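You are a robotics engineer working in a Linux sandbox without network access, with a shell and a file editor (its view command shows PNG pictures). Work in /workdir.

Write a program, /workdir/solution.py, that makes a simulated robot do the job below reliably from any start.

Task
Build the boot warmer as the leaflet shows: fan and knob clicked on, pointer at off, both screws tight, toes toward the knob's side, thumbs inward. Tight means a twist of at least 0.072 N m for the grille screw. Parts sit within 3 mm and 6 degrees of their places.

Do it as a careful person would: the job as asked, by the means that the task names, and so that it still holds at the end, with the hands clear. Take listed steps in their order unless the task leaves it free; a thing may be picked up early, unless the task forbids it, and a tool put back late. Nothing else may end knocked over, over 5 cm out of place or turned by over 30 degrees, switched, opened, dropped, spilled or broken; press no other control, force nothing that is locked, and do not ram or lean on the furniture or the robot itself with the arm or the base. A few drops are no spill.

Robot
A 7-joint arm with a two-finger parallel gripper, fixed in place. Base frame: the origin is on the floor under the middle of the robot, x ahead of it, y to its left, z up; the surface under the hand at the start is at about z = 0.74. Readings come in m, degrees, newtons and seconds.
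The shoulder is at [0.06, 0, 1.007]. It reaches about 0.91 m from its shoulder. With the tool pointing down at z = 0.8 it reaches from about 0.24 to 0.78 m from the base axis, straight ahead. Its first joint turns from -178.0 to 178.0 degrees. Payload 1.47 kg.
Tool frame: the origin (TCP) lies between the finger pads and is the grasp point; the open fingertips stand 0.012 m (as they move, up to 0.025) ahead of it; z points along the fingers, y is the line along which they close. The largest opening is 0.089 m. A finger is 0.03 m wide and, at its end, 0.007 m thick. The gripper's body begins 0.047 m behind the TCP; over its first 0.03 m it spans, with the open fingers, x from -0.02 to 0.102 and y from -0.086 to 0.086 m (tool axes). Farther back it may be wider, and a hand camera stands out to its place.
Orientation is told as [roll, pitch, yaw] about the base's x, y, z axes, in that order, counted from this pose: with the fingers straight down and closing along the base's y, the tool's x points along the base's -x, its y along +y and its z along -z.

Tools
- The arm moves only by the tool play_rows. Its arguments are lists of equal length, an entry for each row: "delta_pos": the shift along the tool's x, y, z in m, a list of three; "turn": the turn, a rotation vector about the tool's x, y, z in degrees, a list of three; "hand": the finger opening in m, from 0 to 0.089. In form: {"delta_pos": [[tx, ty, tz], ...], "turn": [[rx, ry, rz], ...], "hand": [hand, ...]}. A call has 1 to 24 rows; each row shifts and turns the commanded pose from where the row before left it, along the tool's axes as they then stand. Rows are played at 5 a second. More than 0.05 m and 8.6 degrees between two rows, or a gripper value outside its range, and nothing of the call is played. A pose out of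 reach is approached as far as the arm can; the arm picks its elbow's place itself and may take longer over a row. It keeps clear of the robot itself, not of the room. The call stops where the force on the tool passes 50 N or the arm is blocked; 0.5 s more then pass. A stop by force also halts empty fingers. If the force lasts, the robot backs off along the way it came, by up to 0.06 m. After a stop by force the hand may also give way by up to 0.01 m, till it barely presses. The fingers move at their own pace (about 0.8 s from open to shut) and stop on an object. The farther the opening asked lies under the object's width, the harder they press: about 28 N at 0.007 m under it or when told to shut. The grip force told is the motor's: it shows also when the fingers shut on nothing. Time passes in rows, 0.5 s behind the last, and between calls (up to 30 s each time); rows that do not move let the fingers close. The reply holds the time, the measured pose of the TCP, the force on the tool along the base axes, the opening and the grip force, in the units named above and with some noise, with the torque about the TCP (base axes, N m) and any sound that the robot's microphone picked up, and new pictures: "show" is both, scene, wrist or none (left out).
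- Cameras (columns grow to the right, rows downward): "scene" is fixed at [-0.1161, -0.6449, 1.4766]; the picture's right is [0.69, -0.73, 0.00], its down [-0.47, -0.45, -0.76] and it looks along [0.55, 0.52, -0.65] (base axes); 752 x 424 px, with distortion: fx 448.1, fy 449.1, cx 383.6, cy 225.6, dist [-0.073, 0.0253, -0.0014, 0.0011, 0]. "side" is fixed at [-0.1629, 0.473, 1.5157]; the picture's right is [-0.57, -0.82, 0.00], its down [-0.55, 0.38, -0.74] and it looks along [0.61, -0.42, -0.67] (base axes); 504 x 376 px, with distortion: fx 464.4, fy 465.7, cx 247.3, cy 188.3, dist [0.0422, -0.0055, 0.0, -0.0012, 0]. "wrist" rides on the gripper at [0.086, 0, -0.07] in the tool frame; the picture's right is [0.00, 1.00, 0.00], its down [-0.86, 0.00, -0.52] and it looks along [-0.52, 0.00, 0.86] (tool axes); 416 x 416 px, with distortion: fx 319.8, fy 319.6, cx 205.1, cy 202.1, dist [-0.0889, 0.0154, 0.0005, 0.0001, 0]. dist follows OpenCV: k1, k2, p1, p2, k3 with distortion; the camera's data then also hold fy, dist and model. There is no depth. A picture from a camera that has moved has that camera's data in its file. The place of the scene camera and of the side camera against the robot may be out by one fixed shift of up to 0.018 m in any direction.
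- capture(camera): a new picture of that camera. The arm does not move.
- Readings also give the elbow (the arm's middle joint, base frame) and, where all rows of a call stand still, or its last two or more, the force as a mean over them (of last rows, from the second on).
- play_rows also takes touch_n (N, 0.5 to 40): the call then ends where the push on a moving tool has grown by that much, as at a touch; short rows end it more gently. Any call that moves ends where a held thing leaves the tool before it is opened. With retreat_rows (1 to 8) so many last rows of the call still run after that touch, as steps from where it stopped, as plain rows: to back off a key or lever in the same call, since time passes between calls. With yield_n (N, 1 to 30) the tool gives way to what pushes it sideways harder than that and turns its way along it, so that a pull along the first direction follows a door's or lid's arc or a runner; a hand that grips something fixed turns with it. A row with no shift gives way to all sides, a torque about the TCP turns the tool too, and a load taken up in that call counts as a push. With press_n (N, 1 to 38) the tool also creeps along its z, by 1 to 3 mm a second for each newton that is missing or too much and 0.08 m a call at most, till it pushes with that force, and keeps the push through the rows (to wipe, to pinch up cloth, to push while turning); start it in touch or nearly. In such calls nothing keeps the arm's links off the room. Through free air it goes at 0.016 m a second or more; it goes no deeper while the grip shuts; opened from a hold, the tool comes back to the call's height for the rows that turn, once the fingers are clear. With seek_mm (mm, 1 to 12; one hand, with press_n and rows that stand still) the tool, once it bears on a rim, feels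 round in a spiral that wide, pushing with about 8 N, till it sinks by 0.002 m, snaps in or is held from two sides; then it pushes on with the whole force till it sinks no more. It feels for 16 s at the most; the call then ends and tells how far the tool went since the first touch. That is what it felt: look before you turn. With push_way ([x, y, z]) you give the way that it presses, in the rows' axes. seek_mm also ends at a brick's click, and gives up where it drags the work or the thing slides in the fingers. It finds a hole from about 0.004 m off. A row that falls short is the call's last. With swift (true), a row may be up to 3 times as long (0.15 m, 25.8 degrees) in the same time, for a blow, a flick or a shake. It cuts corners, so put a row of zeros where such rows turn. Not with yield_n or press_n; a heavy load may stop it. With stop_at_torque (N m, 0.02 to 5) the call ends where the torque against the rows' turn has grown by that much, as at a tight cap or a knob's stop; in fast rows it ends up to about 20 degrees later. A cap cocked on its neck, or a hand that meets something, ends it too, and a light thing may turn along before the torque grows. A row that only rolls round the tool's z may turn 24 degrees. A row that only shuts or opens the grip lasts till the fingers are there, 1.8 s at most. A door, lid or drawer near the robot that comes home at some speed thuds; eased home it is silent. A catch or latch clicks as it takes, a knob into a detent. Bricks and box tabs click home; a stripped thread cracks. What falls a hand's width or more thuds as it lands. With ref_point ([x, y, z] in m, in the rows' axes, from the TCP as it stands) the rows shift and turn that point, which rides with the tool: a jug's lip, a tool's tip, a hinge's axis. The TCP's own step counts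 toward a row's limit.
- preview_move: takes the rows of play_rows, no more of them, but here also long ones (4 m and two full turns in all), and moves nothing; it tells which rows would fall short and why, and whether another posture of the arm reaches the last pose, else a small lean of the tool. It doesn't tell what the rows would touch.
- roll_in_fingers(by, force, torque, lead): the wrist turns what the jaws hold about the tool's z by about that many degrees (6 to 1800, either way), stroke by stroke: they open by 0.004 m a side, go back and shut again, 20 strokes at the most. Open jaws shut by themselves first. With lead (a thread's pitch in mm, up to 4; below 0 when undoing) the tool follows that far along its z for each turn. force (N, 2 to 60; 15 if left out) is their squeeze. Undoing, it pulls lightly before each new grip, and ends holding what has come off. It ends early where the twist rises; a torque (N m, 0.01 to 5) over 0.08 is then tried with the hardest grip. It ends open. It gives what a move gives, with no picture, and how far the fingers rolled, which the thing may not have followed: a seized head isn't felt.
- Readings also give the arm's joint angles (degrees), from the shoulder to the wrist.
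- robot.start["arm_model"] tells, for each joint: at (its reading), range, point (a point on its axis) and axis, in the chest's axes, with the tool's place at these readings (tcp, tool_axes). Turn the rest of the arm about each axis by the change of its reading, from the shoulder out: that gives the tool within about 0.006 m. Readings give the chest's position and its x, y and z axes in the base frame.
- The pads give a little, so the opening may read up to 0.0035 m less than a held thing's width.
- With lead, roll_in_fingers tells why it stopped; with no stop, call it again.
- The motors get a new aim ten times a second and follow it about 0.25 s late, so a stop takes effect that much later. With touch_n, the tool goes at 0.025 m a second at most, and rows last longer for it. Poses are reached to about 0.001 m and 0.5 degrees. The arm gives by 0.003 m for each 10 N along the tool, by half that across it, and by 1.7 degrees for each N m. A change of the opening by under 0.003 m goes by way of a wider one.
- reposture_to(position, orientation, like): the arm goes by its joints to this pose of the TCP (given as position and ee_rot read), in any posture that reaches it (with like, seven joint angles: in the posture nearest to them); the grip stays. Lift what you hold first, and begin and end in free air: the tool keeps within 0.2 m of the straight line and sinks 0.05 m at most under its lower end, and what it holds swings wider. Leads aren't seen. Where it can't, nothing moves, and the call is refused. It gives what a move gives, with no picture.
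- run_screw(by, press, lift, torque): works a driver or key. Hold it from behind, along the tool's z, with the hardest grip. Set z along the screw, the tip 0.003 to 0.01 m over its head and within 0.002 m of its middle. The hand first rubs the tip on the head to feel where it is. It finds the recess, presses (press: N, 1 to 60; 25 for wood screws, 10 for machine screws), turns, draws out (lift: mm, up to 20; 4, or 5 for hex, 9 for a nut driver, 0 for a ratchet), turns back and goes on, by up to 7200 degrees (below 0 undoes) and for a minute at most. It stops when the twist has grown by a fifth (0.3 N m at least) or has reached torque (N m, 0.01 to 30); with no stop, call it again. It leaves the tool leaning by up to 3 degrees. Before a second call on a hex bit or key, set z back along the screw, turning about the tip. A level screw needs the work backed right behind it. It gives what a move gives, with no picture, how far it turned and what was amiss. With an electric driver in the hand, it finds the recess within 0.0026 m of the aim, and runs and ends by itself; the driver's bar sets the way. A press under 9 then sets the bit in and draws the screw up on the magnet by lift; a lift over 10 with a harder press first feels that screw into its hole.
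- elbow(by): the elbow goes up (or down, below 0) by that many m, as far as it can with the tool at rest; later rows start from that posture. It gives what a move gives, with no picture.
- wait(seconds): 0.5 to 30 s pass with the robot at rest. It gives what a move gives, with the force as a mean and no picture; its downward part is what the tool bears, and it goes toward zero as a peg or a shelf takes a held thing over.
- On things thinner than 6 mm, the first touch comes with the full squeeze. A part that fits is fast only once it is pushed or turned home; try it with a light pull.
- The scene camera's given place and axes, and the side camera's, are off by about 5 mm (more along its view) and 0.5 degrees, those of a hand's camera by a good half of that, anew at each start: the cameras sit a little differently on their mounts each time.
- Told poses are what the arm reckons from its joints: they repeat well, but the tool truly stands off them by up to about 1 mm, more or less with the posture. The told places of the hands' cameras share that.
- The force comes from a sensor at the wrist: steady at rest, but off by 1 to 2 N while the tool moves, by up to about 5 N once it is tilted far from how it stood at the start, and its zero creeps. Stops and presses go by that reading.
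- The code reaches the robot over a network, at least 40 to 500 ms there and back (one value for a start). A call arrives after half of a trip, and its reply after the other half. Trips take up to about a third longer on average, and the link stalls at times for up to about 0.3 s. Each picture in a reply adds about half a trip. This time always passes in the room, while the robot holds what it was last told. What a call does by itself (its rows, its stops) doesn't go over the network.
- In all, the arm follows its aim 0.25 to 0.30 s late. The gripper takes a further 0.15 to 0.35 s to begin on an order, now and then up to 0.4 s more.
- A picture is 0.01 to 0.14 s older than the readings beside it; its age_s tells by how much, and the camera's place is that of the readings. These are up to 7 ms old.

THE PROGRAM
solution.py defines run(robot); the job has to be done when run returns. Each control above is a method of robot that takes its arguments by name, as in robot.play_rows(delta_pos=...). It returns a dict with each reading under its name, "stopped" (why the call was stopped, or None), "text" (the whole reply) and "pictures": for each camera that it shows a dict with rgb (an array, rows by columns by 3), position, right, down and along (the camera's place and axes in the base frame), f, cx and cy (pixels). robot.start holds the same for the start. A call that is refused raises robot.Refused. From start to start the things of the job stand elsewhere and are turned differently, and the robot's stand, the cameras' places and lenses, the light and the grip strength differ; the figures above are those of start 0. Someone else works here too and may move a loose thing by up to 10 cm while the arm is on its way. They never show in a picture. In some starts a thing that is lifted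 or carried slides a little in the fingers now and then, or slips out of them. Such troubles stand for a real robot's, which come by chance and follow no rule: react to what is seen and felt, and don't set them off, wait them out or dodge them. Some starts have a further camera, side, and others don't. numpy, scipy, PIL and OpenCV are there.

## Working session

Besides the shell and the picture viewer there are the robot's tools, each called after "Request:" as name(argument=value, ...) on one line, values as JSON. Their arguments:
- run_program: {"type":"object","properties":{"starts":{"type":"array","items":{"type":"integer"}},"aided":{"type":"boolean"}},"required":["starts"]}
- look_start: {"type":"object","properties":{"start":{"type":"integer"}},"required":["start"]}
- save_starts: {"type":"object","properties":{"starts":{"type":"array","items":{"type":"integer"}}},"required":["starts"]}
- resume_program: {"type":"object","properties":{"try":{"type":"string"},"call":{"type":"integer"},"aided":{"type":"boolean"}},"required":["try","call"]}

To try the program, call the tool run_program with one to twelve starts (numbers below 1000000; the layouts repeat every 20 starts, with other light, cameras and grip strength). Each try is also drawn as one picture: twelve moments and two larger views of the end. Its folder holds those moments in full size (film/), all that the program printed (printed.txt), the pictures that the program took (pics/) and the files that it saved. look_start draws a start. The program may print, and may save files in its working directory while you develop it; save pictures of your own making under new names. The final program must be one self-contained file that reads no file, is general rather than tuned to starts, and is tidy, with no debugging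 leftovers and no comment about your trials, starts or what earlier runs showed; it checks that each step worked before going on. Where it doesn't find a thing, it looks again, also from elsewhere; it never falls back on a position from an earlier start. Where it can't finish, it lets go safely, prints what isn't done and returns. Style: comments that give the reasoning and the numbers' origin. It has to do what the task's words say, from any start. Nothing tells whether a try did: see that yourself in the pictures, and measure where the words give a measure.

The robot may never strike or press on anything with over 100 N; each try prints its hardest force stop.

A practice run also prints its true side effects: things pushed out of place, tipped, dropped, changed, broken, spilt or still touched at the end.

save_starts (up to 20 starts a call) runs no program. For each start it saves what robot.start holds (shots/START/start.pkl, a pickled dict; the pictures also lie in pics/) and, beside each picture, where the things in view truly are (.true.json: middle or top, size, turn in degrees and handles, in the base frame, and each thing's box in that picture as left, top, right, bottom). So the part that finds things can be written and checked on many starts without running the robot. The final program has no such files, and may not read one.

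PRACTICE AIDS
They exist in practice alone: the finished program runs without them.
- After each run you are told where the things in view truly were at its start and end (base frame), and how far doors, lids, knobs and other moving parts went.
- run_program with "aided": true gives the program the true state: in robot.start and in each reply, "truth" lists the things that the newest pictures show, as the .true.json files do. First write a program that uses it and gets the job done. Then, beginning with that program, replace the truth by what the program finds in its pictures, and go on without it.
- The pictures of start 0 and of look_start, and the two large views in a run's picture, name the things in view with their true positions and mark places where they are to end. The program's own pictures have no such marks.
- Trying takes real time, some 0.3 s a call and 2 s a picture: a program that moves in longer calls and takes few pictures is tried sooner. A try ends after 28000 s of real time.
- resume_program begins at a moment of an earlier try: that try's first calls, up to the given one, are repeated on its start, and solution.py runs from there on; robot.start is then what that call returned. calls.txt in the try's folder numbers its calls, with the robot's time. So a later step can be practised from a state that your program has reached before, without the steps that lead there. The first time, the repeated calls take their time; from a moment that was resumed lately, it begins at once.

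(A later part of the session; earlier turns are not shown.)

View /workdir/v/s0.png

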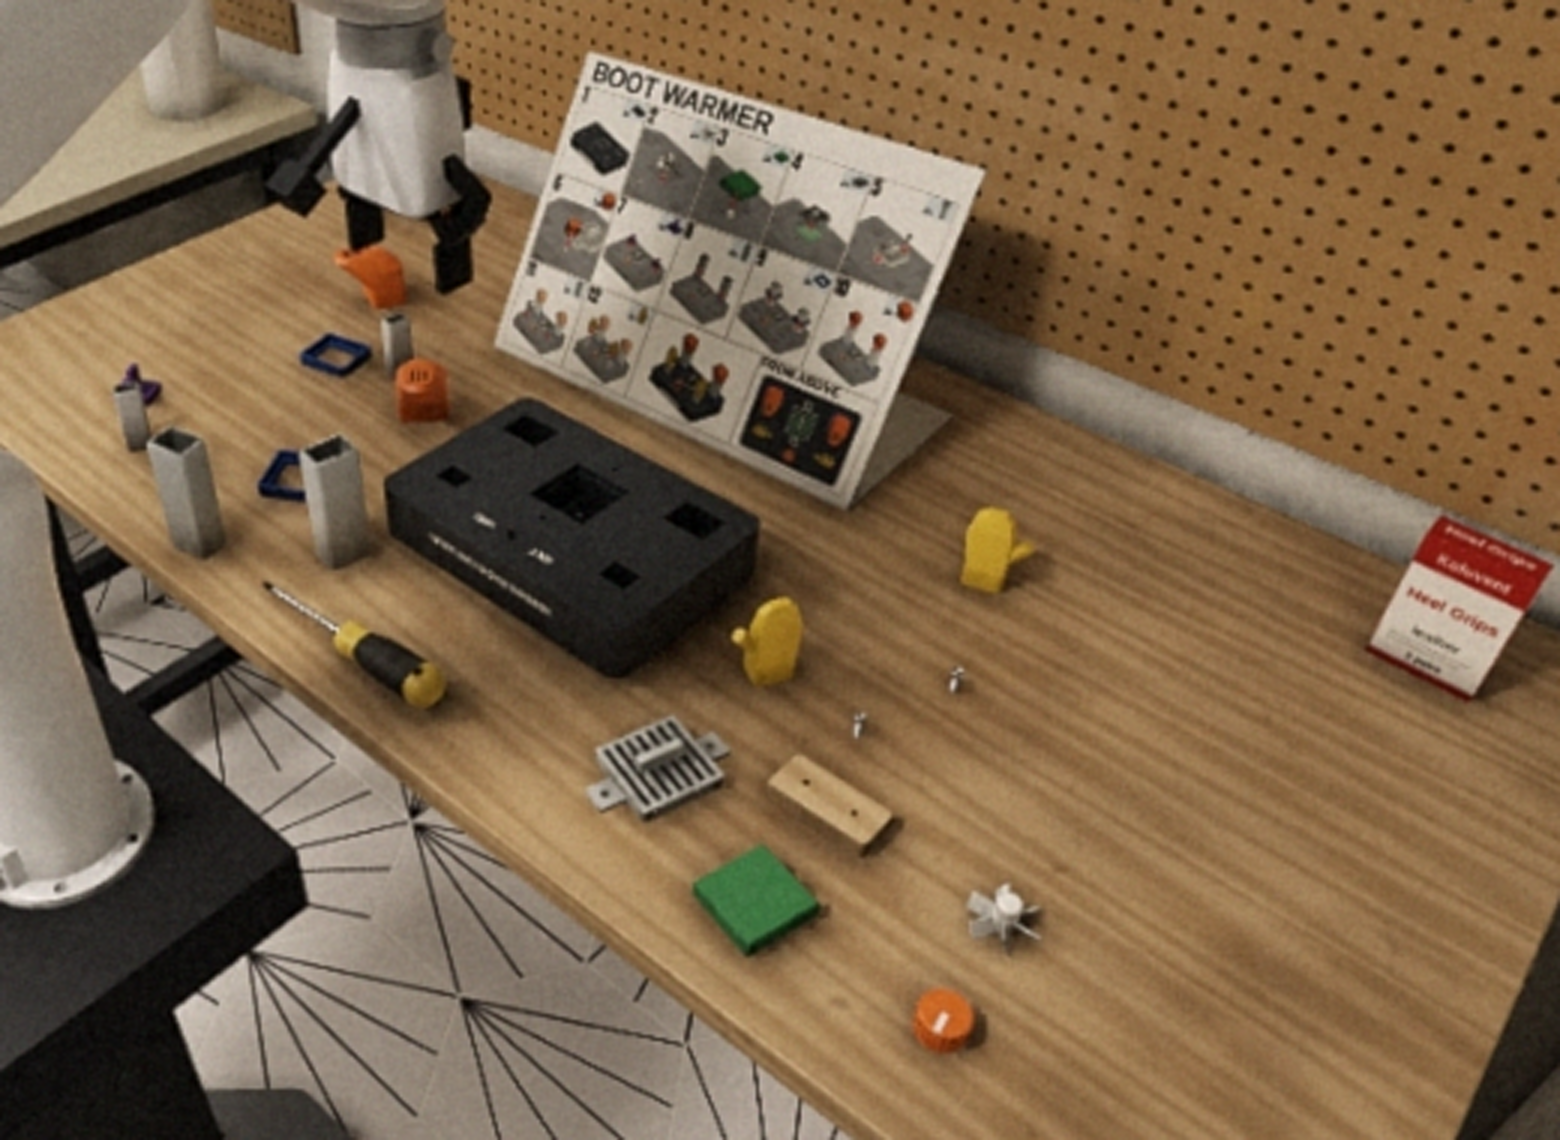

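View /workdir/v/sc1.png

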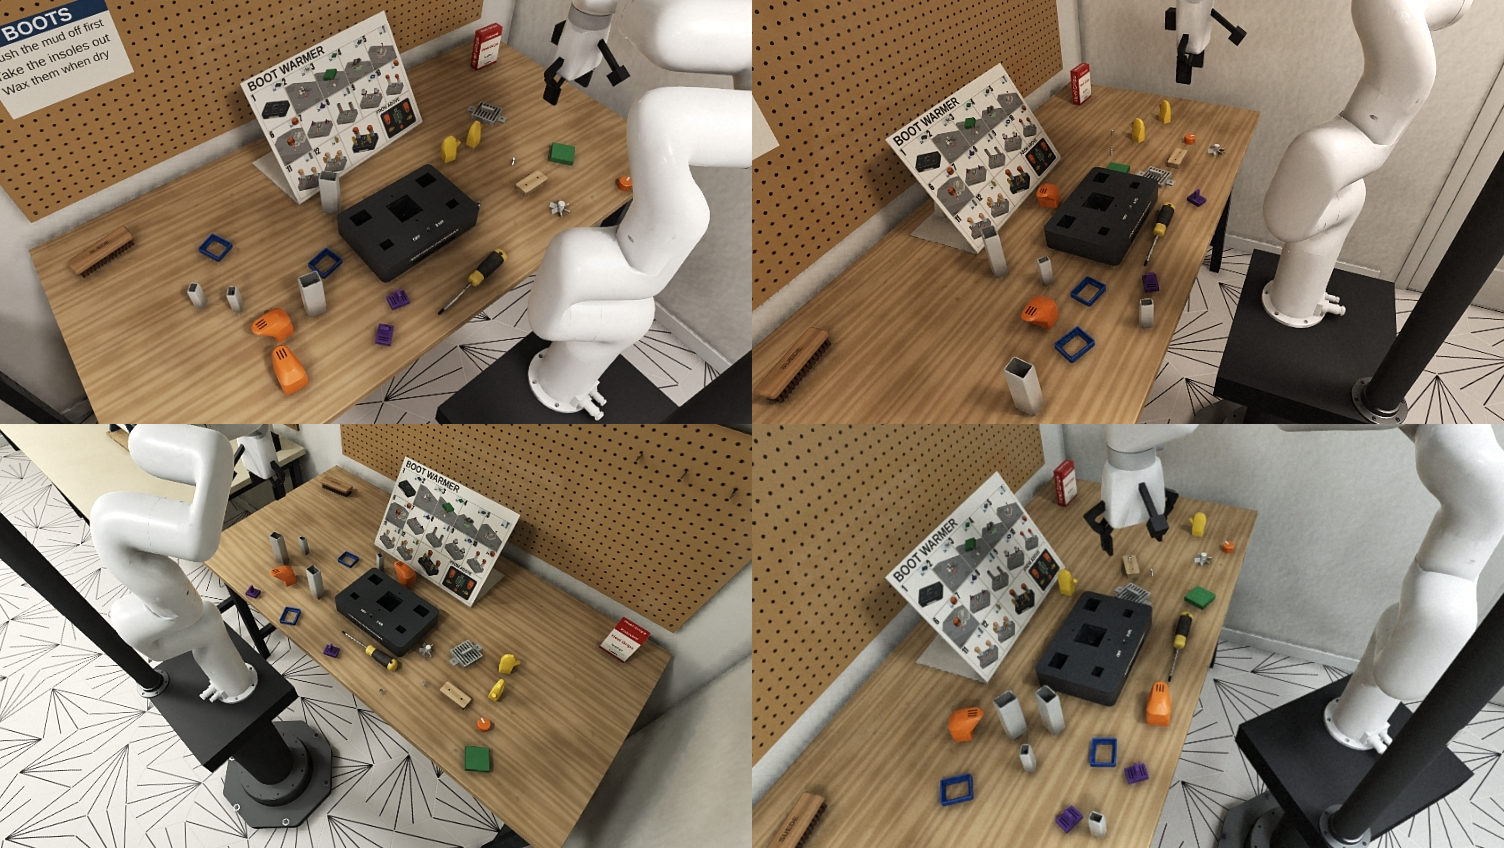

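View /workdir/v/sc0.png

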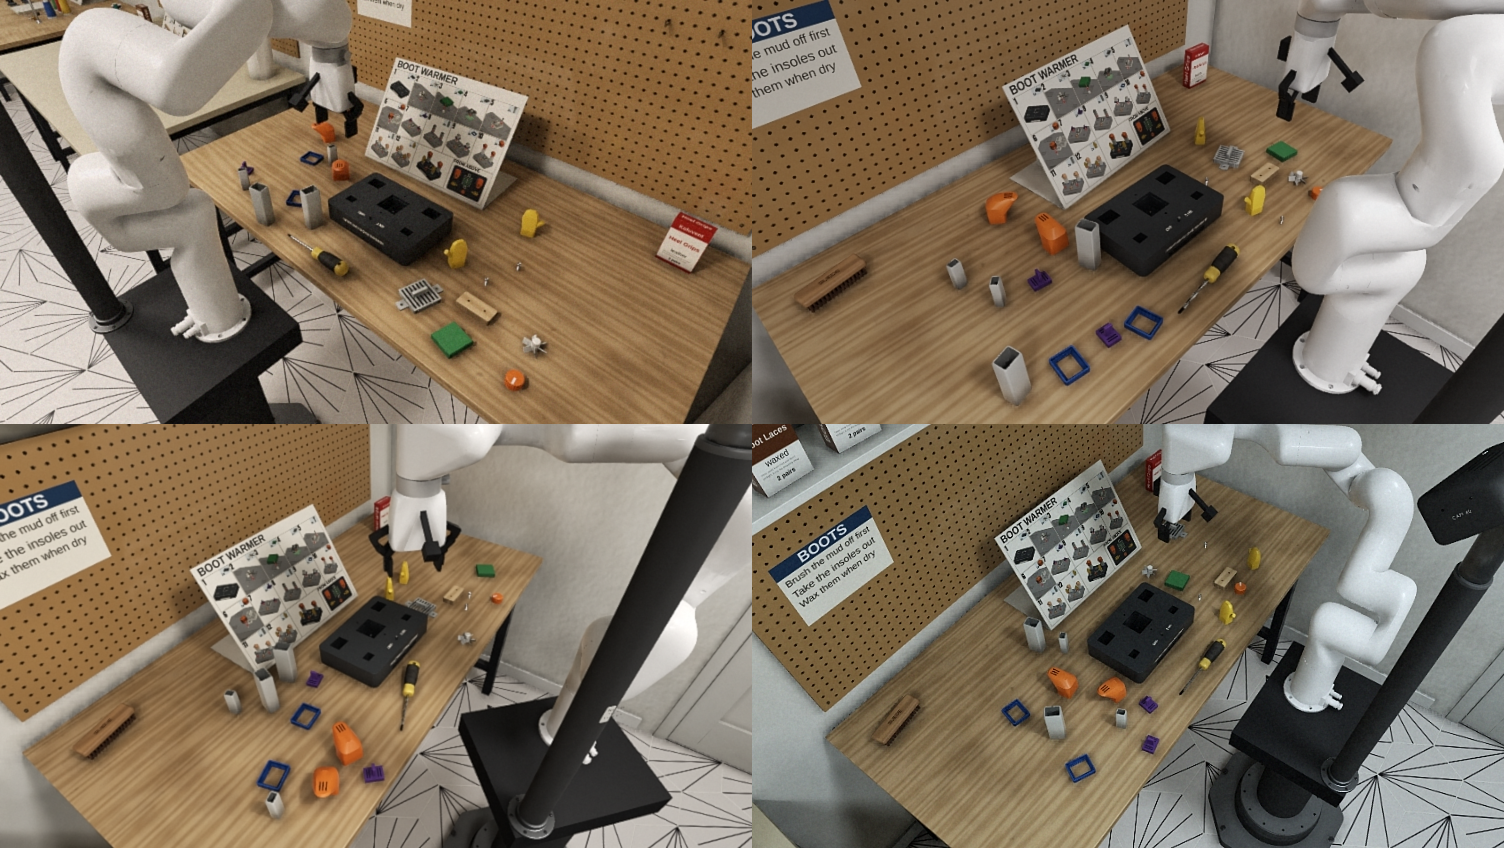

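View /workdir/v/sc3.png

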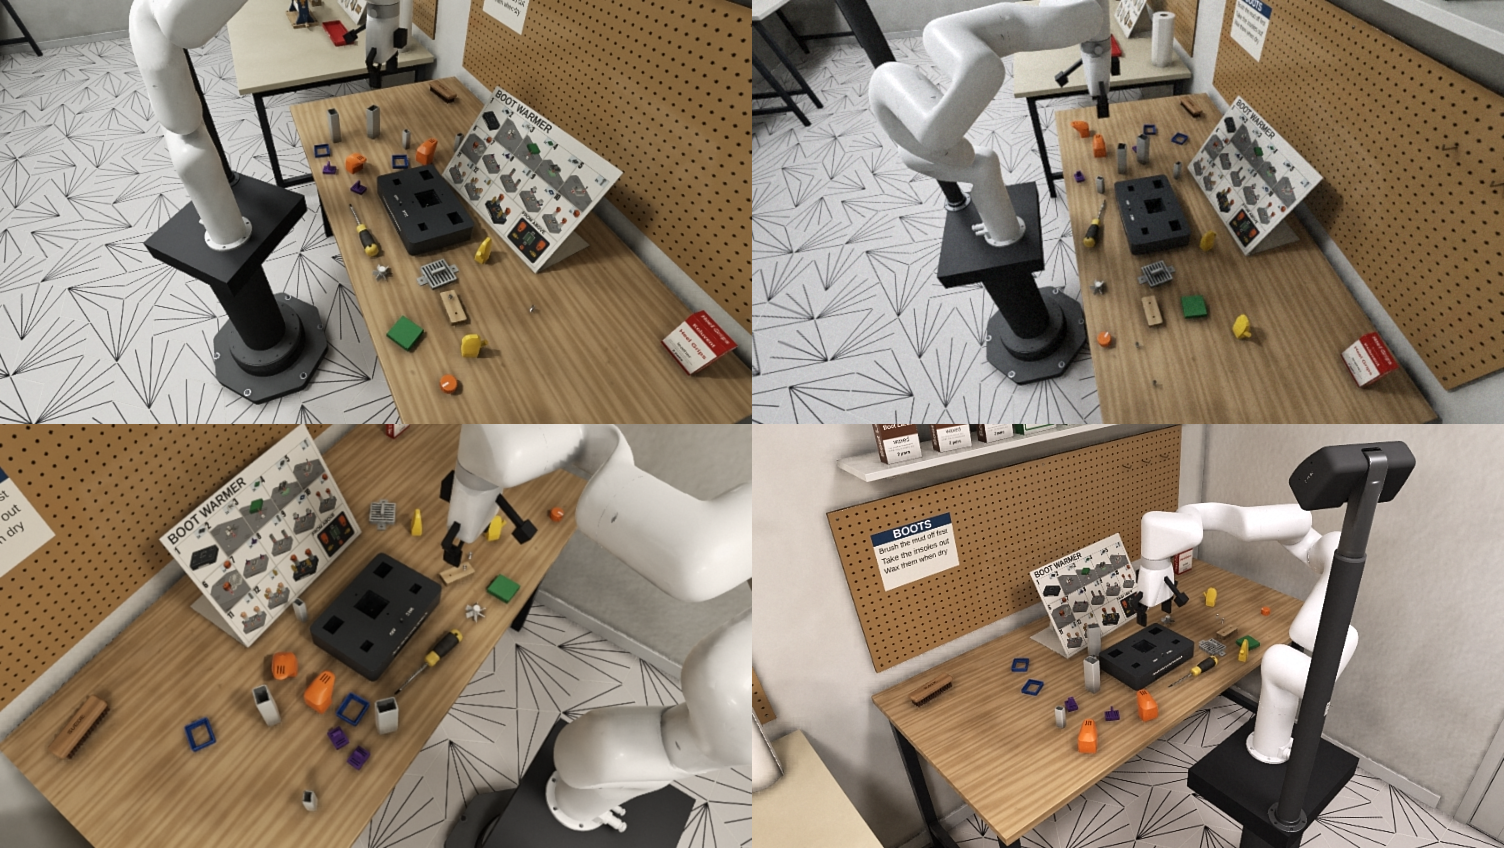

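```bash
cd /workdir; python3 -c "
import json,glob,collections,numpy as np
by=collections.defaultdict(list)
for s in range(20):
    t=json.load(open(f'shots/{s}/pics/000_scene.true.json'))
    print(s,len(t['things']),[k for k in t if k!='things'])
    for th in t['things']:
        by[th['name']].append((s,th))
for n,l in by.items():
    c=np.array([t['centre'] for s,t in l])
    print(n,len(l),c.min(0),c.max(0),'rmin/max',np.hypot(c[:,0],c[:,1]).min().round(3),np.hypot(c[:,0],c[:,1]).max().round(3),set(tuple(t['size']) for s,t in l),set(t['tilt'] for s,t in l),set(tuple(t['foot_top_z']) for s,t in l), set(k for s,t in l for k in t))
"; pip list 2>/dev/null | head -40; which gcc g++ cc
```

```text
0 16 ['time_s']
1 16 ['time_s']
2 16 ['time_s']
3 16 ['time_s']
4 16 ['time_s']
5 16 ['time_s']
6 16 ['time_s']
7 16 ['time_s']
8 16 ['time_s']
9 16 ['time_s']
10 16 ['time_s']
11 16 ['time_s']
12 16 ['time_s']
13 16 ['time_s']
14 16 ['time_s']
15 16 ['time_s']
16 16 ['time_s']
17 16 ['time_s']
18 16 ['time_s']
19 16 ['time_s']
filter pad 20 [ 0.332 -0.613  0.748] [0.829 0.29  0.748] rmin/max 0.451 0.84 {(0.058, 0.058, 0.016)} {0} {(0.74, 0.756)} {'tilt', 'foot_top_z', 'yaw', 'size', 'centre', 'name', 'box'}
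fan grille 20 [ 0.382 -0.421  0.752] [0.9   0.268 0.752] rmin/max 0.463 0.905 {(0.066, 0.108, 0.025)} {0} {(0.74, 0.765)} {'tilt', 'foot_top_z', 'yaw', 'size', 'centre', 'name', 'box'}
scent pod 40 [ 0.014 -0.253  0.758] [0.665 0.791 0.758] rmin/max 0.333 0.824 {(0.04, 0.03, 0.036)} {0} {(0.74, 0.776)} {'tilt', 'foot_top_z', 'yaw', 'size', 'centre', 'name', 'box'}
boot tube 40 [0.103 0.04  0.795] [0.726 0.702 0.795] rmin/max 0.359 0.786 {(0.04, 0.03, 0.11)} {0} {(0.74, 0.85)} {'tilt', 'foot_top_z', 'yaw', 'size', 'centre', 'name', 'box'}
drip collar 40 [0.017 0.064 0.746] [0.835 0.769 0.746] rmin/max 0.318 0.873 {(0.058, 0.05, 0.012)} {0} {(0.74, 0.752)} {'tilt', 'foot_top_z', 'yaw', 'size', 'centre', 'name', 'box'}
boot nozzle 40 [ 0.029 -0.101  0.77 ] [0.782 0.756 0.77 ] rmin/max 0.416 0.847 {(0.047, 0.072, 0.06)} {0} {(0.74, 0.8)} {'tilt', 'foot_top_z', 'yaw', 'size', 'centre', 'name', 'box'}
glove tube 40 [ 0.007 -0.004  0.772] [0.76  0.73  0.772] rmin/max 0.351 0.821 {(0.025, 0.019, 0.065)} {0} {(0.74, 0.805)} {'tilt', 'foot_top_z', 'yaw', 'size', 'centre', 'name', 'box'}
glove nozzle 40 [ 0.351 -0.639  0.775] [0.838 0.442 0.775] rmin/max 0.361 0.848 {(0.053, 0.026, 0.07)} {0} {(0.74, 0.81)} {'tilt', 'foot_top_z', 'yaw', 'size', 'centre', 'name', 'box'}
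fan wheel 20 [ 0.313 -0.506  0.752] [0.738 0.282 0.752] rmin/max 0.411 0.741 {(0.049, 0.046, 0.024)} {0} {(0.74, 0.764)} {'tilt', 'foot_top_z', 'yaw', 'size', 'centre', 'name', 'box'}
grille screw 16 [ 0.457 -0.383  0.75 ] [0.747 0.196 0.757] rmin/max 0.47 0.755 {(0.009, 0.009, 0.02)} {0} {(0.74, 0.76), (0.747, 0.767)} {'tilt', 'foot_top_z', 'yaw', 'size', 'centre', 'name', 'box'}
timer knob 4 [ 0.302 -0.584  0.75 ] [0.562 0.062 0.75 ] rmin/max 0.516 0.748 {(0.032, 0.032, 0.02)} {0} {(0.74, 0.76)} {'tilt', 'foot_top_z', 'yaw', 'size', 'centre', 'name', 'box'}which: no gcc in (/usr/local/sbin:/usr/local/bin:/usr/sbin:/usr/bin:/sbin:/bin)
which: no g++ in (/usr/local/sbin:/usr/local/bin:/usr/sbin:/usr/bin:/sbin:/bin)
which: no cc in (/usr/local/sbin:/usr/local/bin:/usr/sbin:/usr/bin:/sbin:/bin)
```

```bash
cd /workdir; cat > camlib.py <<'E'
import numpy as np, cv2
def project(cam,P):
    P=np.asarray(P,float)
    d=P-np.asarray(cam['position'])
    z=d@np.asarray(cam['along']); x=d@np.asarray(cam['right'])/z; y=d@np.asarray(cam['down'])/z
    k1,k2,p1,p2,k3=cam.get('dist',[0]*5)
    r2=x*x+y*y; g=1+k1*r2+k2*r2*r2+k3*r2**3
    u=x*g+2*p1*x*y+p2*(r2+2*x*x); v=y*g+p1*(r2+2*y*y)+2*p2*x*y
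    bad=(z<=0)|(r2>3)
    U=np.stack([cam['f']*u+cam['cx'],cam.get('fy',cam['f'])*v+cam['cy']],-1)
    U[bad]=-1e4
    return U
def ortho(cam,z,x0,x1,y0,y1,res,rgb=None):
    X,Y=np.meshgrid(np.arange(x1,x0,-res),np.arange(y1,y0,-res),indexing='ij')
    U=project(cam,np.stack([X,Y,np.full_like(X,z)],-1)).astype(np.float32)
    return cv2.remap(cam['rgb'] if rgb is None else rgb,U[...,0],U[...,1],cv2.INTER_CUBIC)
E
python3 -c "
import pickle,cv2,json,numpy as np
from camlib import *
T=[]
for s in range(20):
    d=pickle.load(open(f'shots/{s}/start.pkl','rb'))
    im=ortho(d['pictures']['scene'],0.745,-0.2,1.2,-0.9,1.0,0.0045)[...,::-1].copy()
    f=lambda x,y:(int((1.0-y)/0.0045),int((1.2-x)/0.0045))
    cv2.circle(im,f(0.06,0),int(0.72/0.0045),(255,0,0),1)
    cv2.circle(im,f(0.06,0),3,(255,0,0),-1)
    t=json.load(open(f'shots/{s}/pics/000_scene.true.json'))
    for th in t['things']:
        cv2.circle(im,f(*th['centre'][:2]),2,(0,0,255),-1)
        r=np.hypot(th['centre'][0]-0.06,th['centre'][1])
        if r>0.70 or r<0.3: print(s,th['name'],th['centre'],round(r,3))
    cv2.putText(im,str(s),(5,20),0,0.7,(0,255,0),2)
    T.append(im)
cv2.imwrite('v/top.png',np.vstack([np.hstack(T[4*k:4*k+4]) for k in range(5)]))
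"
```

```text
0 boot nozzle [0.678, 0.398, 0.77] 0.735
0 glove nozzle [0.723, -0.33, 0.775] 0.741
1 boot nozzle [0.782, 0.162, 0.77] 0.74
1 glove tube [0.679, 0.347, 0.772] 0.71
2 glove tube [0.28, 0.73, 0.772] 0.762
3 fan grille [0.689, -0.313, 0.752] 0.703
3 boot tube [0.726, 0.295, 0.795] 0.728
3 drip collar [0.633, 0.484, 0.746] 0.75
4 fan grille [0.688, -0.421, 0.752] 0.756
4 glove tube [0.615, 0.46, 0.772] 0.721
4 drip collar [0.724, 0.373, 0.746] 0.762
5 glove nozzle [0.548, -0.639, 0.775] 0.804
5 scent pod [0.342, 0.057, 0.758] 0.288
5 glove tube [0.315, 0.154, 0.772] 0.298
5 glove nozzle [0.586, -0.494, 0.775] 0.722
6 scent pod [0.309, -0.124, 0.758] 0.278
6 drip collar [0.312, 0.064, 0.746] 0.26
6 glove nozzle [0.505, -0.548, 0.775] 0.706
6 glove nozzle [0.601, -0.527, 0.775] 0.755
7 glove nozzle [0.781, -0.044, 0.775] 0.722
7 drip collar [0.268, 0.769, 0.746] 0.797
7 boot nozzle [0.387, 0.713, 0.77] 0.784
7 glove nozzle [0.698, 0.387, 0.775] 0.746
8 drip collar [0.404, 0.702, 0.746] 0.782
8 drip collar [0.186, 0.74, 0.746] 0.751
8 glove nozzle [0.838, 0.133, 0.775] 0.789
9 glove nozzle [0.657, -0.431, 0.775] 0.736
10 boot tube [0.38, 0.678, 0.795] 0.75
10 drip collar [0.184, 0.705, 0.746] 0.716
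10 glove tube [0.458, 0.681, 0.772] 0.789
10 glove nozzle [0.775, 0.17, 0.775] 0.735
11 fan grille [0.9, 0.094, 0.752] 0.845
11 glove nozzle [0.799, 0.021, 0.775] 0.739
11 glove nozzle [0.777, 0.192, 0.775] 0.742
12 glove tube [0.506, 0.616, 0.772] 0.761
13 drip collar [0.637, 0.419, 0.746] 0.713
13 drip collar [0.739, 0.331, 0.746] 0.755
13 glove nozzle [0.635, -0.48, 0.775] 0.749
14 fan grille [0.799, -0.375, 0.752] 0.829
14 drip collar [0.745, 0.339, 0.746] 0.764
14 glove tube [0.76, -0.004, 0.772] 0.7
14 glove nozzle [0.7, -0.385, 0.775] 0.747
15 drip collar [0.835, 0.255, 0.746] 0.816
15 glove nozzle [0.659, -0.489, 0.775] 0.773
15 drip collar [0.713, 0.296, 0.746] 0.717
15 timer knob [0.468, -0.584, 0.75] 0.712
16 boot nozzle [0.383, 0.756, 0.77] 0.822
17 filter pad [0.829, 0.133, 0.748] 0.78
17 boot tube [0.353, 0.702, 0.795] 0.761
17 scent pod [0.23, 0.791, 0.758] 0.809
17 boot nozzle [0.224, 0.683, 0.77] 0.702
18 drip collar [0.063, 0.725, 0.746] 0.725
18 boot nozzle [0.361, 0.754, 0.77] 0.812
19 fan grille [0.832, -0.11, 0.752] 0.78
19 boot nozzle [0.409, 0.61, 0.77] 0.703
19 glove nozzle [0.745, 0.178, 0.775] 0.708
```

View /workdir/v/top.png

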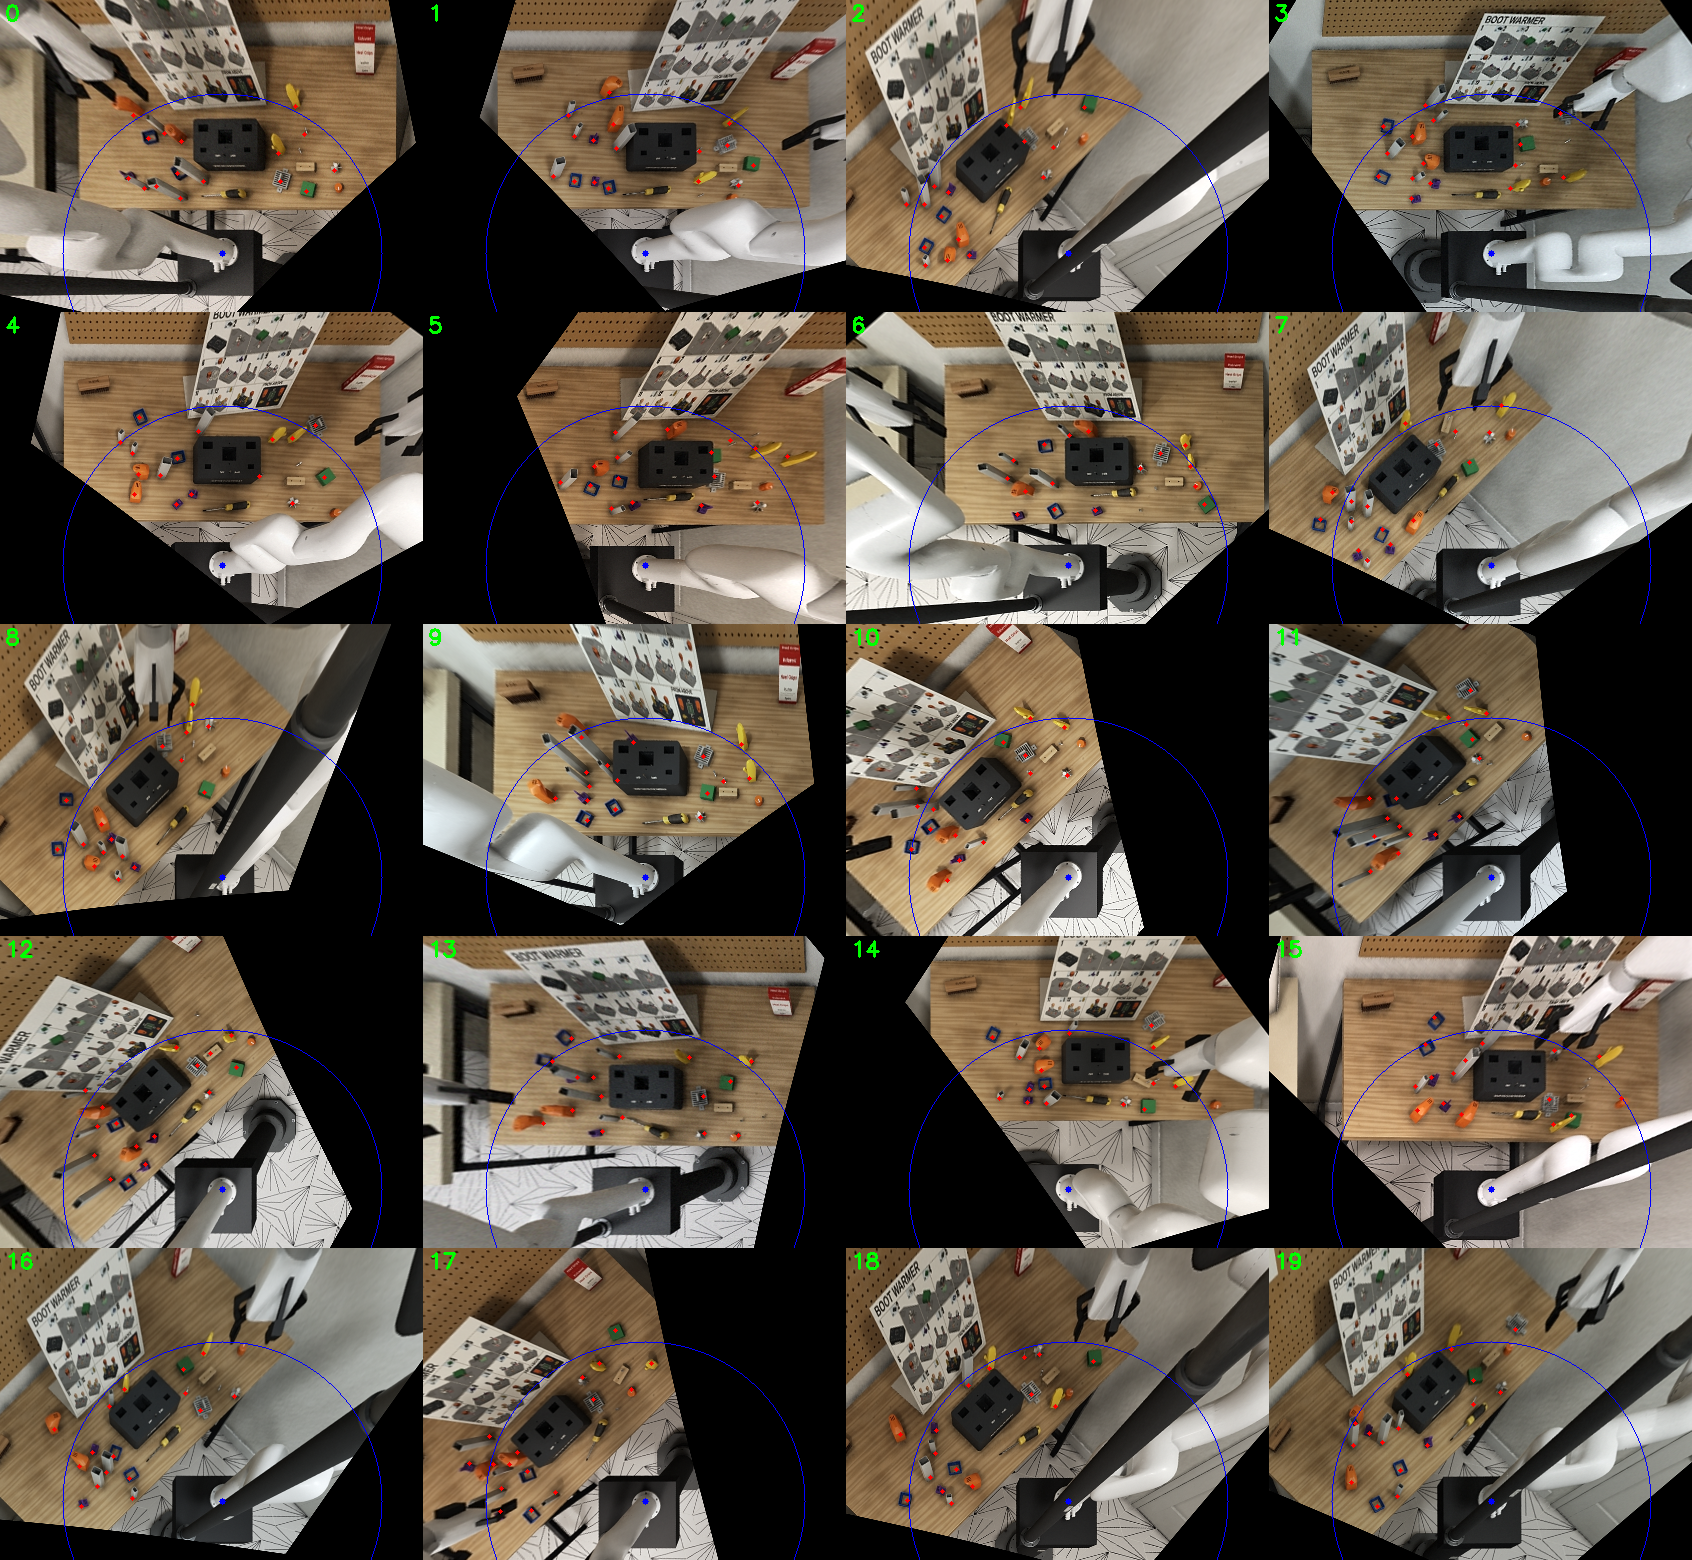

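```bash
cd /workdir; cat > devlib.py <<'E'
import numpy as np, cv2, pickle, time
from scipy.spatial.transform import Rotation as Rot
R0=np.diag([-1.,1.,-1.])
def rpy2R(rpy): return Rot.from_euler('xyz',rpy,degrees=True).as_matrix()@R0
def R2rpy(R): return Rot.from_matrix(R@R0.T).as_euler('xyz',degrees=True)
class Arm:
    def __init__(s,robot):
        s.r=robot; s.last=robot.start; s.p=np.array(robot.start['position']); s.R=rpy2R(robot.start['ee_rot']); s.hand=min(0.089,robot.start['opening']); s.n=0
    def sync(s):
        s.p=np.array(s.last['position']); s.R=rpy2R(s.last['ee_rot'])
    def go(s,p=None,R=None,hand=None,step=0.045,ang=8,**kw):
        p=s.p if p is None else np.array(p,float); R=s.R if R is None else R
        if hand is not None: s.hand=hand
        rv=Rot.from_matrix(s.R.T@R).as_rotvec()
        n=int(max(1,np.ceil(np.linalg.norm(p-s.p)/step),np.ceil(np.degrees(np.linalg.norm(rv))/ang)))
        d=(p-s.p)/n; Rc=s.R; rows=[]
        for i in range(n):
            rows.append(((Rc.T@d).tolist(),np.degrees(rv/n).tolist())); Rc=Rc@Rot.from_rotvec(rv/n).as_matrix()
        for i in range(0,n,24):
            c=rows[i:i+24]
            s.last=s.r.play_rows(delta_pos=[a for a,b in c],turn=[b for a,b in c],hand=[s.hand]*len(c),**kw)
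            if s.last['stopped']: print('STOP',s.last['stopped']); s.sync(); return s.last
        s.p,s.R=p,R
        return s.last
    def snap(s,name,cam='wrist'):
        o=s.r.capture(camera=cam); c=o['pictures'][cam]
        pickle.dump(o,open(f'{name}.pkl','wb')); cv2.imwrite(f'{name}.png',c['rgb'][...,::-1]); return c
CAMP=np.array([0.086,0,-0.07]); CAMA=np.array([-0.517,0,0.856])
def view(target,dist,rpy):
    R=rpy2R(rpy); return np.array(target)-R@(CAMP+dist*CAMA),R
E
cat > solution.py <<'E'
import sys; sys.path.insert(0,'/workdir')
from devlib import *
def run(robot):
    a=Arm(robot)
    print(robot.start.get('truth'))
    print(dir(robot))
    o=a.go([0.5,0,1.05],rpy2R([0,0,0])); print(o['text'])
    n=0
    # leaflet
    for (x,z) in [(0.83,0.95),(0.79,0.875),(0.75,0.80)]:
        for y in (0.14,0.0,-0.14):
            p,R=view([x,y,z],0.24,[0,-15,0])
            o=a.go(p,R); print(p,o['position'],o['ee_rot'],o['joint angles'])
            a.snap(f'leaf{n}'); n+=1
    print(a.last['text'])
    o=robot.capture(camera='scene'); print(o['text'], o.keys())
E
```

```text
(no output)
```

Request:
run_program(starts=[0], aided=true)

```text
start 0: the program ran to its end; ended at 22 s after 20 calls; force stops 0; side effects: none; picture: runs/003_start0/film.png
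truly, at the start (base frame, m): filter pad middle [0.338, -0.38, 0.748], turned 76.0 degrees; fan grille middle [0.382, -0.262, 0.752], turned -107.0 degrees; scent pod middle [0.359, 0.294, 0.758], turned 134.0 degrees; boot tube middle [0.306, 0.187, 0.795], turned 103.0 degrees; drip collar middle [0.575, 0.331, 0.746], turned -77.0 degrees; boot nozzle middle [0.563, 0.184, 0.77], turned -45.0 degrees; glove tube middle [0.353, 0.351, 0.772], turned 153.0 degrees; glove nozzle middle [0.511, -0.255, 0.775], turned 150.0 degrees; scent pod middle [0.397, 0.423, 0.758], turned 121.0 degrees; boot tube middle [0.382, 0.086, 0.795], turned -9.0 degrees; drip collar middle [0.419, 0.2, 0.746], turned 31.0 degrees; boot nozzle middle [0.678, 0.398, 0.77], turned -114.0 degrees; glove tube middle [0.6, 0.26, 0.772], turned -13.0 degrees; glove nozzle middle [0.723, -0.33, 0.775], turned -73.0 degrees; fan wheel middle [0.435, -0.505, 0.752], turned 93.0 degrees; grille screw middle [0.595, -0.372, 0.75], turned -135.0 degrees
truly, at the end (base frame, m): filter pad middle [0.338, -0.38, 0.748], turned 76.0 degrees; fan grille middle [0.382, -0.262, 0.752], turned -107.0 degrees; scent pod middle [0.359, 0.294, 0.758], turned 134.0 degrees; boot tube middle [0.306, 0.187, 0.795], turned 103.0 degrees; drip collar middle [0.575, 0.331, 0.746], turned -77.0 degrees; boot nozzle middle [0.563, 0.184, 0.77], turned -45.0 degrees; glove tube middle [0.353, 0.351, 0.772], turned 153.0 degrees; glove nozzle middle [0.511, -0.255, 0.775], turned 150.0 degrees; scent pod middle [0.397, 0.423, 0.758], turned 121.0 degrees; boot tube middle [0.382, 0.086, 0.795], turned -9.0 degrees; drip collar middle [0.419, 0.2, 0.746], turned 31.0 degrees; boot nozzle middle [0.678, 0.398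, 0.77], turned -114.0 degrees; glove tube middle [0.6, 0.26, 0.772], turned -13.0 degrees; glove nozzle middle [0.723, -0.33, 0.775], turned -73.0 degrees; fan wheel middle [0.435, -0.505, 0.752], turned 93.0 degrees; grille screw middle [0.595, -0.372, 0.75], turned -135.0 degrees
 '__class__', '__delattr__', '__dict__', '__dir__', '__doc__', '__eq__', '__firstlineno__', '__format__', '__ge__', '__getattr__', '__getattribute__', '__getstate__', '__gt__', '__hash__', '__init__', '__init_subclass__', '__le__', '__lt__', '__module__', '__ne__', '__new__', '__reduce__', '__reduce_ex__', '__repr__', '__setattr__', '__sizeof__', '__static_attributes__', '__str__', '__subclasshook__', '__weakref__', '_answer', '_n', 'start']
clock: 1.1
position: [0.5005, 0.0002, 1.0502]
ee_rot: [0.1, 0.1, -0.1]
force: [-0.6, -0.4, 0.0]
torque: [0.05, -0.1, 0.0]
opening: 0.0888
gripper_force: 0.0
joint angles: [54.3, -12.1, -49.2, 111.3, -9.2, 76.9, -172.2]
elbow: [0.0758, -0.046, 1.3009]
joints allow a turn about the tool's z of: [350.0, -40.0]
chest position: [0.0001, 0.0001, 1.0069]
chest axes: [[1.0, 0.0, 0.0], [0.0, 1.0, 0.0], [0.0, 0.0, 1.0]]
[0.75816309 0.14       1.07096916] [0.7583, 0.1403, 1.0699] [0.0, -14.9, -0.1] [171.8, -60.9, -95.8, 35.2, -75.3, 97.2, -152.2]
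[0.75816309 0.         1.07096916] [0.7584, 0.001, 1.0705] [0.0, -15.0, -0.1] [150.7, -60.3, -91.1, 47.7, -72.0, 94.8, -158.9]
[ 0.75816309 -0.14        1.07096916] [0.758, -0.1391, 1.0701] [0.1, -14.9, -0.1] [146.3, -62.1, -92.2, 35.8, -72.3, 96.2, -175.1]
[0.71816309 0.14       0.99596916] [0.7183, 0.1399, 0.9956] [0.1, -15.0, -0.1] [148.4, -62.4, -90.6, 73.2, -73.4, 86.2, -137.0]
[0.71816309 0.         0.99596916] [0.7184, 0.0006, 0.9958] [0.2, -15.0, 0.1] [131.4, -64.1, -86.6, 78.6, -73.0, 85.2, -147.7]
[ 0.71816309 -0.14        0.99596916] [0.7185, -0.1396, 0.9951] [0.2, -14.9, 0.0] [122.1, -66.0, -86.8, 73.2, -72.0, 85.3, -162.3]
[0.67816309 0.14       0.92096916] [0.6783, 0.1403, 0.9196] [0.0, -14.9, -0.1] [138.5, -66.2, -90.7, 92.4, -77.9, 79.0, -128.3]
[0.67816309 0.         0.92096916] [0.678, 0.0003, 0.9205] [0.2, -15.0, 0.1] [120.9, -68.1, -87.8, 97.2, -77.3, 77.5, -140.6]
[ 0.67816309 -0.14        0.92096916] [0.6781, -0.139, 0.9202] [0.1, -14.9, -0.1] [110.4, -70.9, -87.4, 92.6, -76.8, 77.9, -155.7]
clock: 21.7
position: [0.6781, -0.139, 0.9202]
ee_rot: [0.1, -14.9, -0.1]
force: [0.0, 0.1, 0.2]
torque: [-0.01, 0.01, 0.0]
opening: 0.0888
gripper_force: 0.0
joint angles: [110.4, -70.9, -87.4, 92.6, -76.8, 77.9, -155.7]
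elbow: [0.2049, -0.241, 1.105]
joints allow a turn about the tool's z of: [360.0, -20.0]
chest position: [0.0001, 0.0001, 1.0069]
chest axes: [[1.0, 0.0, 0.0], [0.0, 1.0, 0.0], [0.0, 0.0, 1.0]]
taken dict_keys(['stopped', 'text', 'taken', 'truth', 'pictures'])
```

```bash
cd /workdir; ls runs/003_start0 runs/003_start0/*/ | head -70; head -c 1500 runs/003_start0/printed.txt; python3 -c "
import cv2,numpy as np,glob
d='runs/003_start0/'
import os
f=sorted(glob.glob(d+'**/leaf*.png',recursive=True)); print(f)
ims=[cv2.rotate(cv2.imread(x),cv2.ROTATE_180) for x in f]
cv2.imwrite('v/a.png',np.vstack([np.hstack(ims[3*k:3*k+3]) for k in range(3)]))
"
```

```text
runs/003_start0:
calls.txt
film
film.png
leaf0.pkl
leaf0.png
leaf1.pkl
leaf1.png
leaf2.pkl
leaf2.png
leaf3.pkl
leaf3.png
leaf4.pkl
leaf4.png
leaf5.pkl
leaf5.png
leaf6.pkl
leaf6.png
leaf7.pkl
leaf7.png
leaf8.pkl
leaf8.png
pics
printed.txt
solution.py

runs/003_start0/film/:
00_0s.png
01_0s.png
02_5s.png
03_5s.png
04_12s.png
05_12s.png
06_18s.png
07_18s.png
08_22s.png
09_22s.png
10_22s.png
11_22s.png

runs/003_start0/pics/:
000_scene.json
000_scene.png
000_side.json
000_side.png
000_wrist.json
000_wrist.png
003_wrist.json
003_wrist.png
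006_wrist.json
006_wrist.png
008_wrist.json
008_wrist.png
011_wrist.json
011_wrist.png
013_wrist.json
013_wrist.png
015_wrist.json
015_wrist.png
018_wrist.json
018_wrist.png
020_wrist.json
020_wrist.png
022_wrist.json
022_wrist.png
023_scene.json
023_scene.png
[{'name': 'filter pad', 'centre': [0.338, -0.38, 0.748], 'size': [0.058, 0.058, 0.016], 'yaw': 76.0, 'tilt': 0, 'foot_top_z': [0.74, 0.756]}, {'name': 'fan grille', 'centre': [0.382, -0.262, 0.752], 'size': [0.066, 0.108, 0.025], 'yaw': -107.0, 'tilt': 0, 'foot_top_z': [0.74, 0.765]}, {'name': 'scent pod', 'centre': [0.359, 0.294, 0.758], 'size': [0.04, 0.03, 0.036], 'yaw': 134.0, 'tilt': 0, 'foot_top_z': [0.74, 0.776]}, {'name': 'boot tube', 'centre': [0.306, 0.187, 0.795], 'size': [0.04, 0.03, 0.11], 'yaw': 103.0, 'tilt': 0, 'foot_top_z': [0.74, 0.85]}, {'name': 'drip collar', 'centre': [0.575, 0.331, 0.746], 'size': [0.058, 0.05, 0.012], 'yaw': -77.0, 'tilt': 0, 'foot_top_z': [0.74, 0.752]}, {'name': 'boot nozzle', 'centre': [0.563, 0.184, 0.77], 'size': [0.047, 0.072, 0.06], 'yaw': -45.0, 'tilt': 0, 'foot_top_z': [0.74, 0.8]}, {'name': 'glove tube', 'centre': [0.353, 0.351, 0.772], 'size': [0.025, 0.019, 0.065], 'yaw': 153.0, 'tilt': 0, 'foot_top_z': [0.74, 0.805]}, {'name': 'glove nozzle', 'centre': [0.511, -0.255, 0.775], 'size': [0.053, 0.026, 0.07], 'yaw': 150.0, 'tilt': 0, 'foot_top_z': [0.74, 0.81]}, {'name': 'scent pod', 'centre': [0.397, 0.423, 0.758], 'size': [0.04, 0.03, 0.036], 'yaw': 121.0, 'tilt': 0, 'foot_top_z': [0.74, 0.776]}, {'name': 'boot tube', 'centre': [0.382, 0.086, 0.795], 'size': [0.04, 0.03, 0.11], 'yaw': -9.0, 'tilt': 0, 'foot_top_z': [0.74, 0.85]}, {'name': 'drip collar', 'centre': [0.419, 0.2, 0.746], 'size': [0.058, 0.05, 0.012], 'yaw': 31.0,['runs/003_start0/leaf0.png', 'runs/003_start0/leaf1.png',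 'runs/003_start0/leaf2.png', 'runs/003_start0/leaf3.png', 'runs/003_start0/leaf4.png', 'runs/003_start0/leaf5.png', 'runs/003_start0/leaf6.png', 'runs/003_start0/leaf7.png', 'runs/003_start0/leaf8.png']
```

View /workdir/v/a.png

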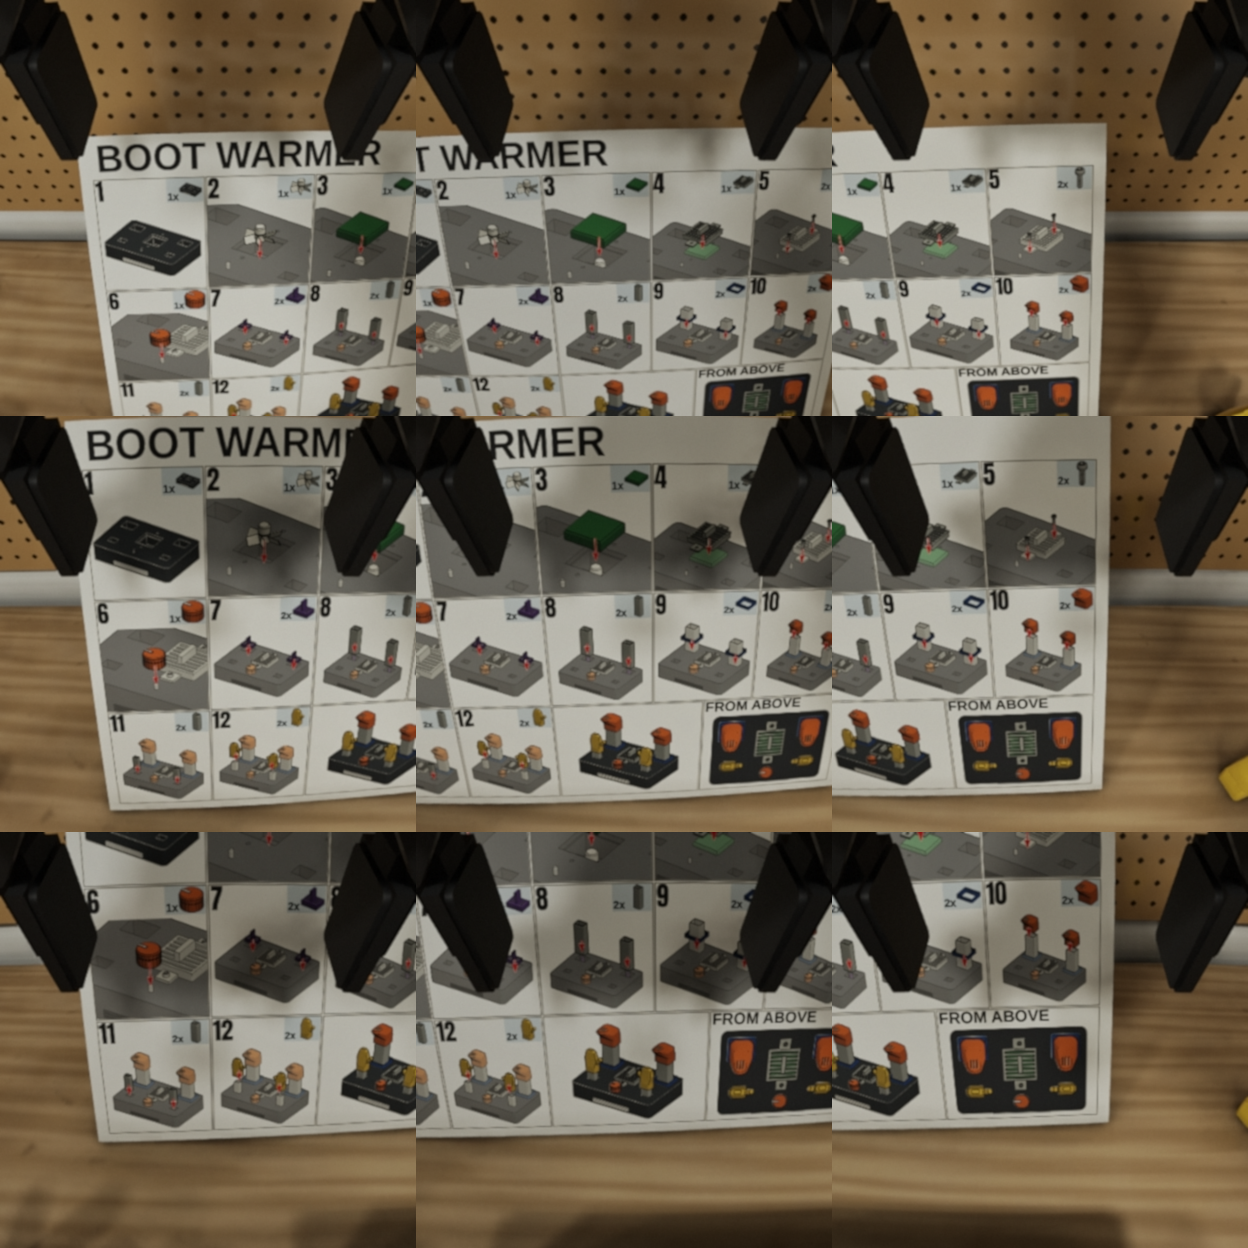

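```bash
cd /workdir; cat >> camlib.py <<'E'
def rays(cam,uv):
    uv=np.asarray(uv,float).reshape(-1,1,2)
    K=np.array([[cam['f'],0,cam['cx']],[0,cam.get('fy',cam['f']),cam['cy']],[0,0,1]])
    n=cv2.undistortPointsIter(uv,K,np.asarray(cam['dist'],float),None,None,(3,30,1e-9)).reshape(-1,2)
    d=n[:,:1]*cam['right']+n[:,1:]*cam['down']+cam['along']
    return d/np.linalg.norm(d,axis=1,keepdims=True)
def tri(obs):
    A=np.zeros((3,3));b=np.zeros(3)
    for c,uv in obs:
        d=rays(c,uv)[0]; M=np.eye(3)-np.outer(d,d); A+=M; b+=M@c['position']
    return np.linalg.solve(A,b)
def onz(cam,uv,z):
    d=rays(cam,uv); return cam['position']+d*((z-cam['position'][2])/d[:,2:])
E
python3 -c "
import pickle
from camlib import *
L=[pickle.load(open(f'runs/003_start0/leaf{i}.pkl','rb'))['pictures']['wrist'] for i in range(9)]
r=lambda u,v:(415-u%416,415-v%416)
print(tri([(L[0],r(80,137)),(L[3],r(65,421))]))
print(tri([(L[3],r(110,809)),(L[6],r(99,1141))]))
print(tri([(L[5],r(1102,788)),(L[8],r(1109,1121))]))
print(tri([(L[2],r(1090,165)),(L[5],r(1096,459))]))
d=pickle.load(open('shots/0/start.pkl','rb'))['pictures']
for n,uv in dict(knob=(945,1015),block=(830,800),s1=(860,722),s2=(957,678),drv=(390,665),tip=(265,585)).items():
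    print(n,onz(d['scene'],(200+uv[0]/3,40+uv[1]/3),0.752))
print(onz(d['scene'],(200+580/3,40+492/3),0.79))
"
```

```text
[0.85042098 0.23142449 1.00158925]
[0.70162239 0.22645249 0.73992288]
[ 0.72056372 -0.1946742   0.73942054]
[ 0.85285809 -0.17676834  0.97582596]
knob [[ 0.35572363 -0.522908    0.752     ]]
block [[ 0.44524451 -0.37717495  0.752     ]]
s1 [[ 0.5204969  -0.35153609  0.752     ]]
s2 [[ 0.60869172 -0.38019874  0.752     ]]
drv [[ 0.32387789 -0.05893388  0.752     ]]
tip [[0.31408874 0.08375817 0.752     ]]
[[ 0.54447674 -0.05175913  0.79      ]]
```

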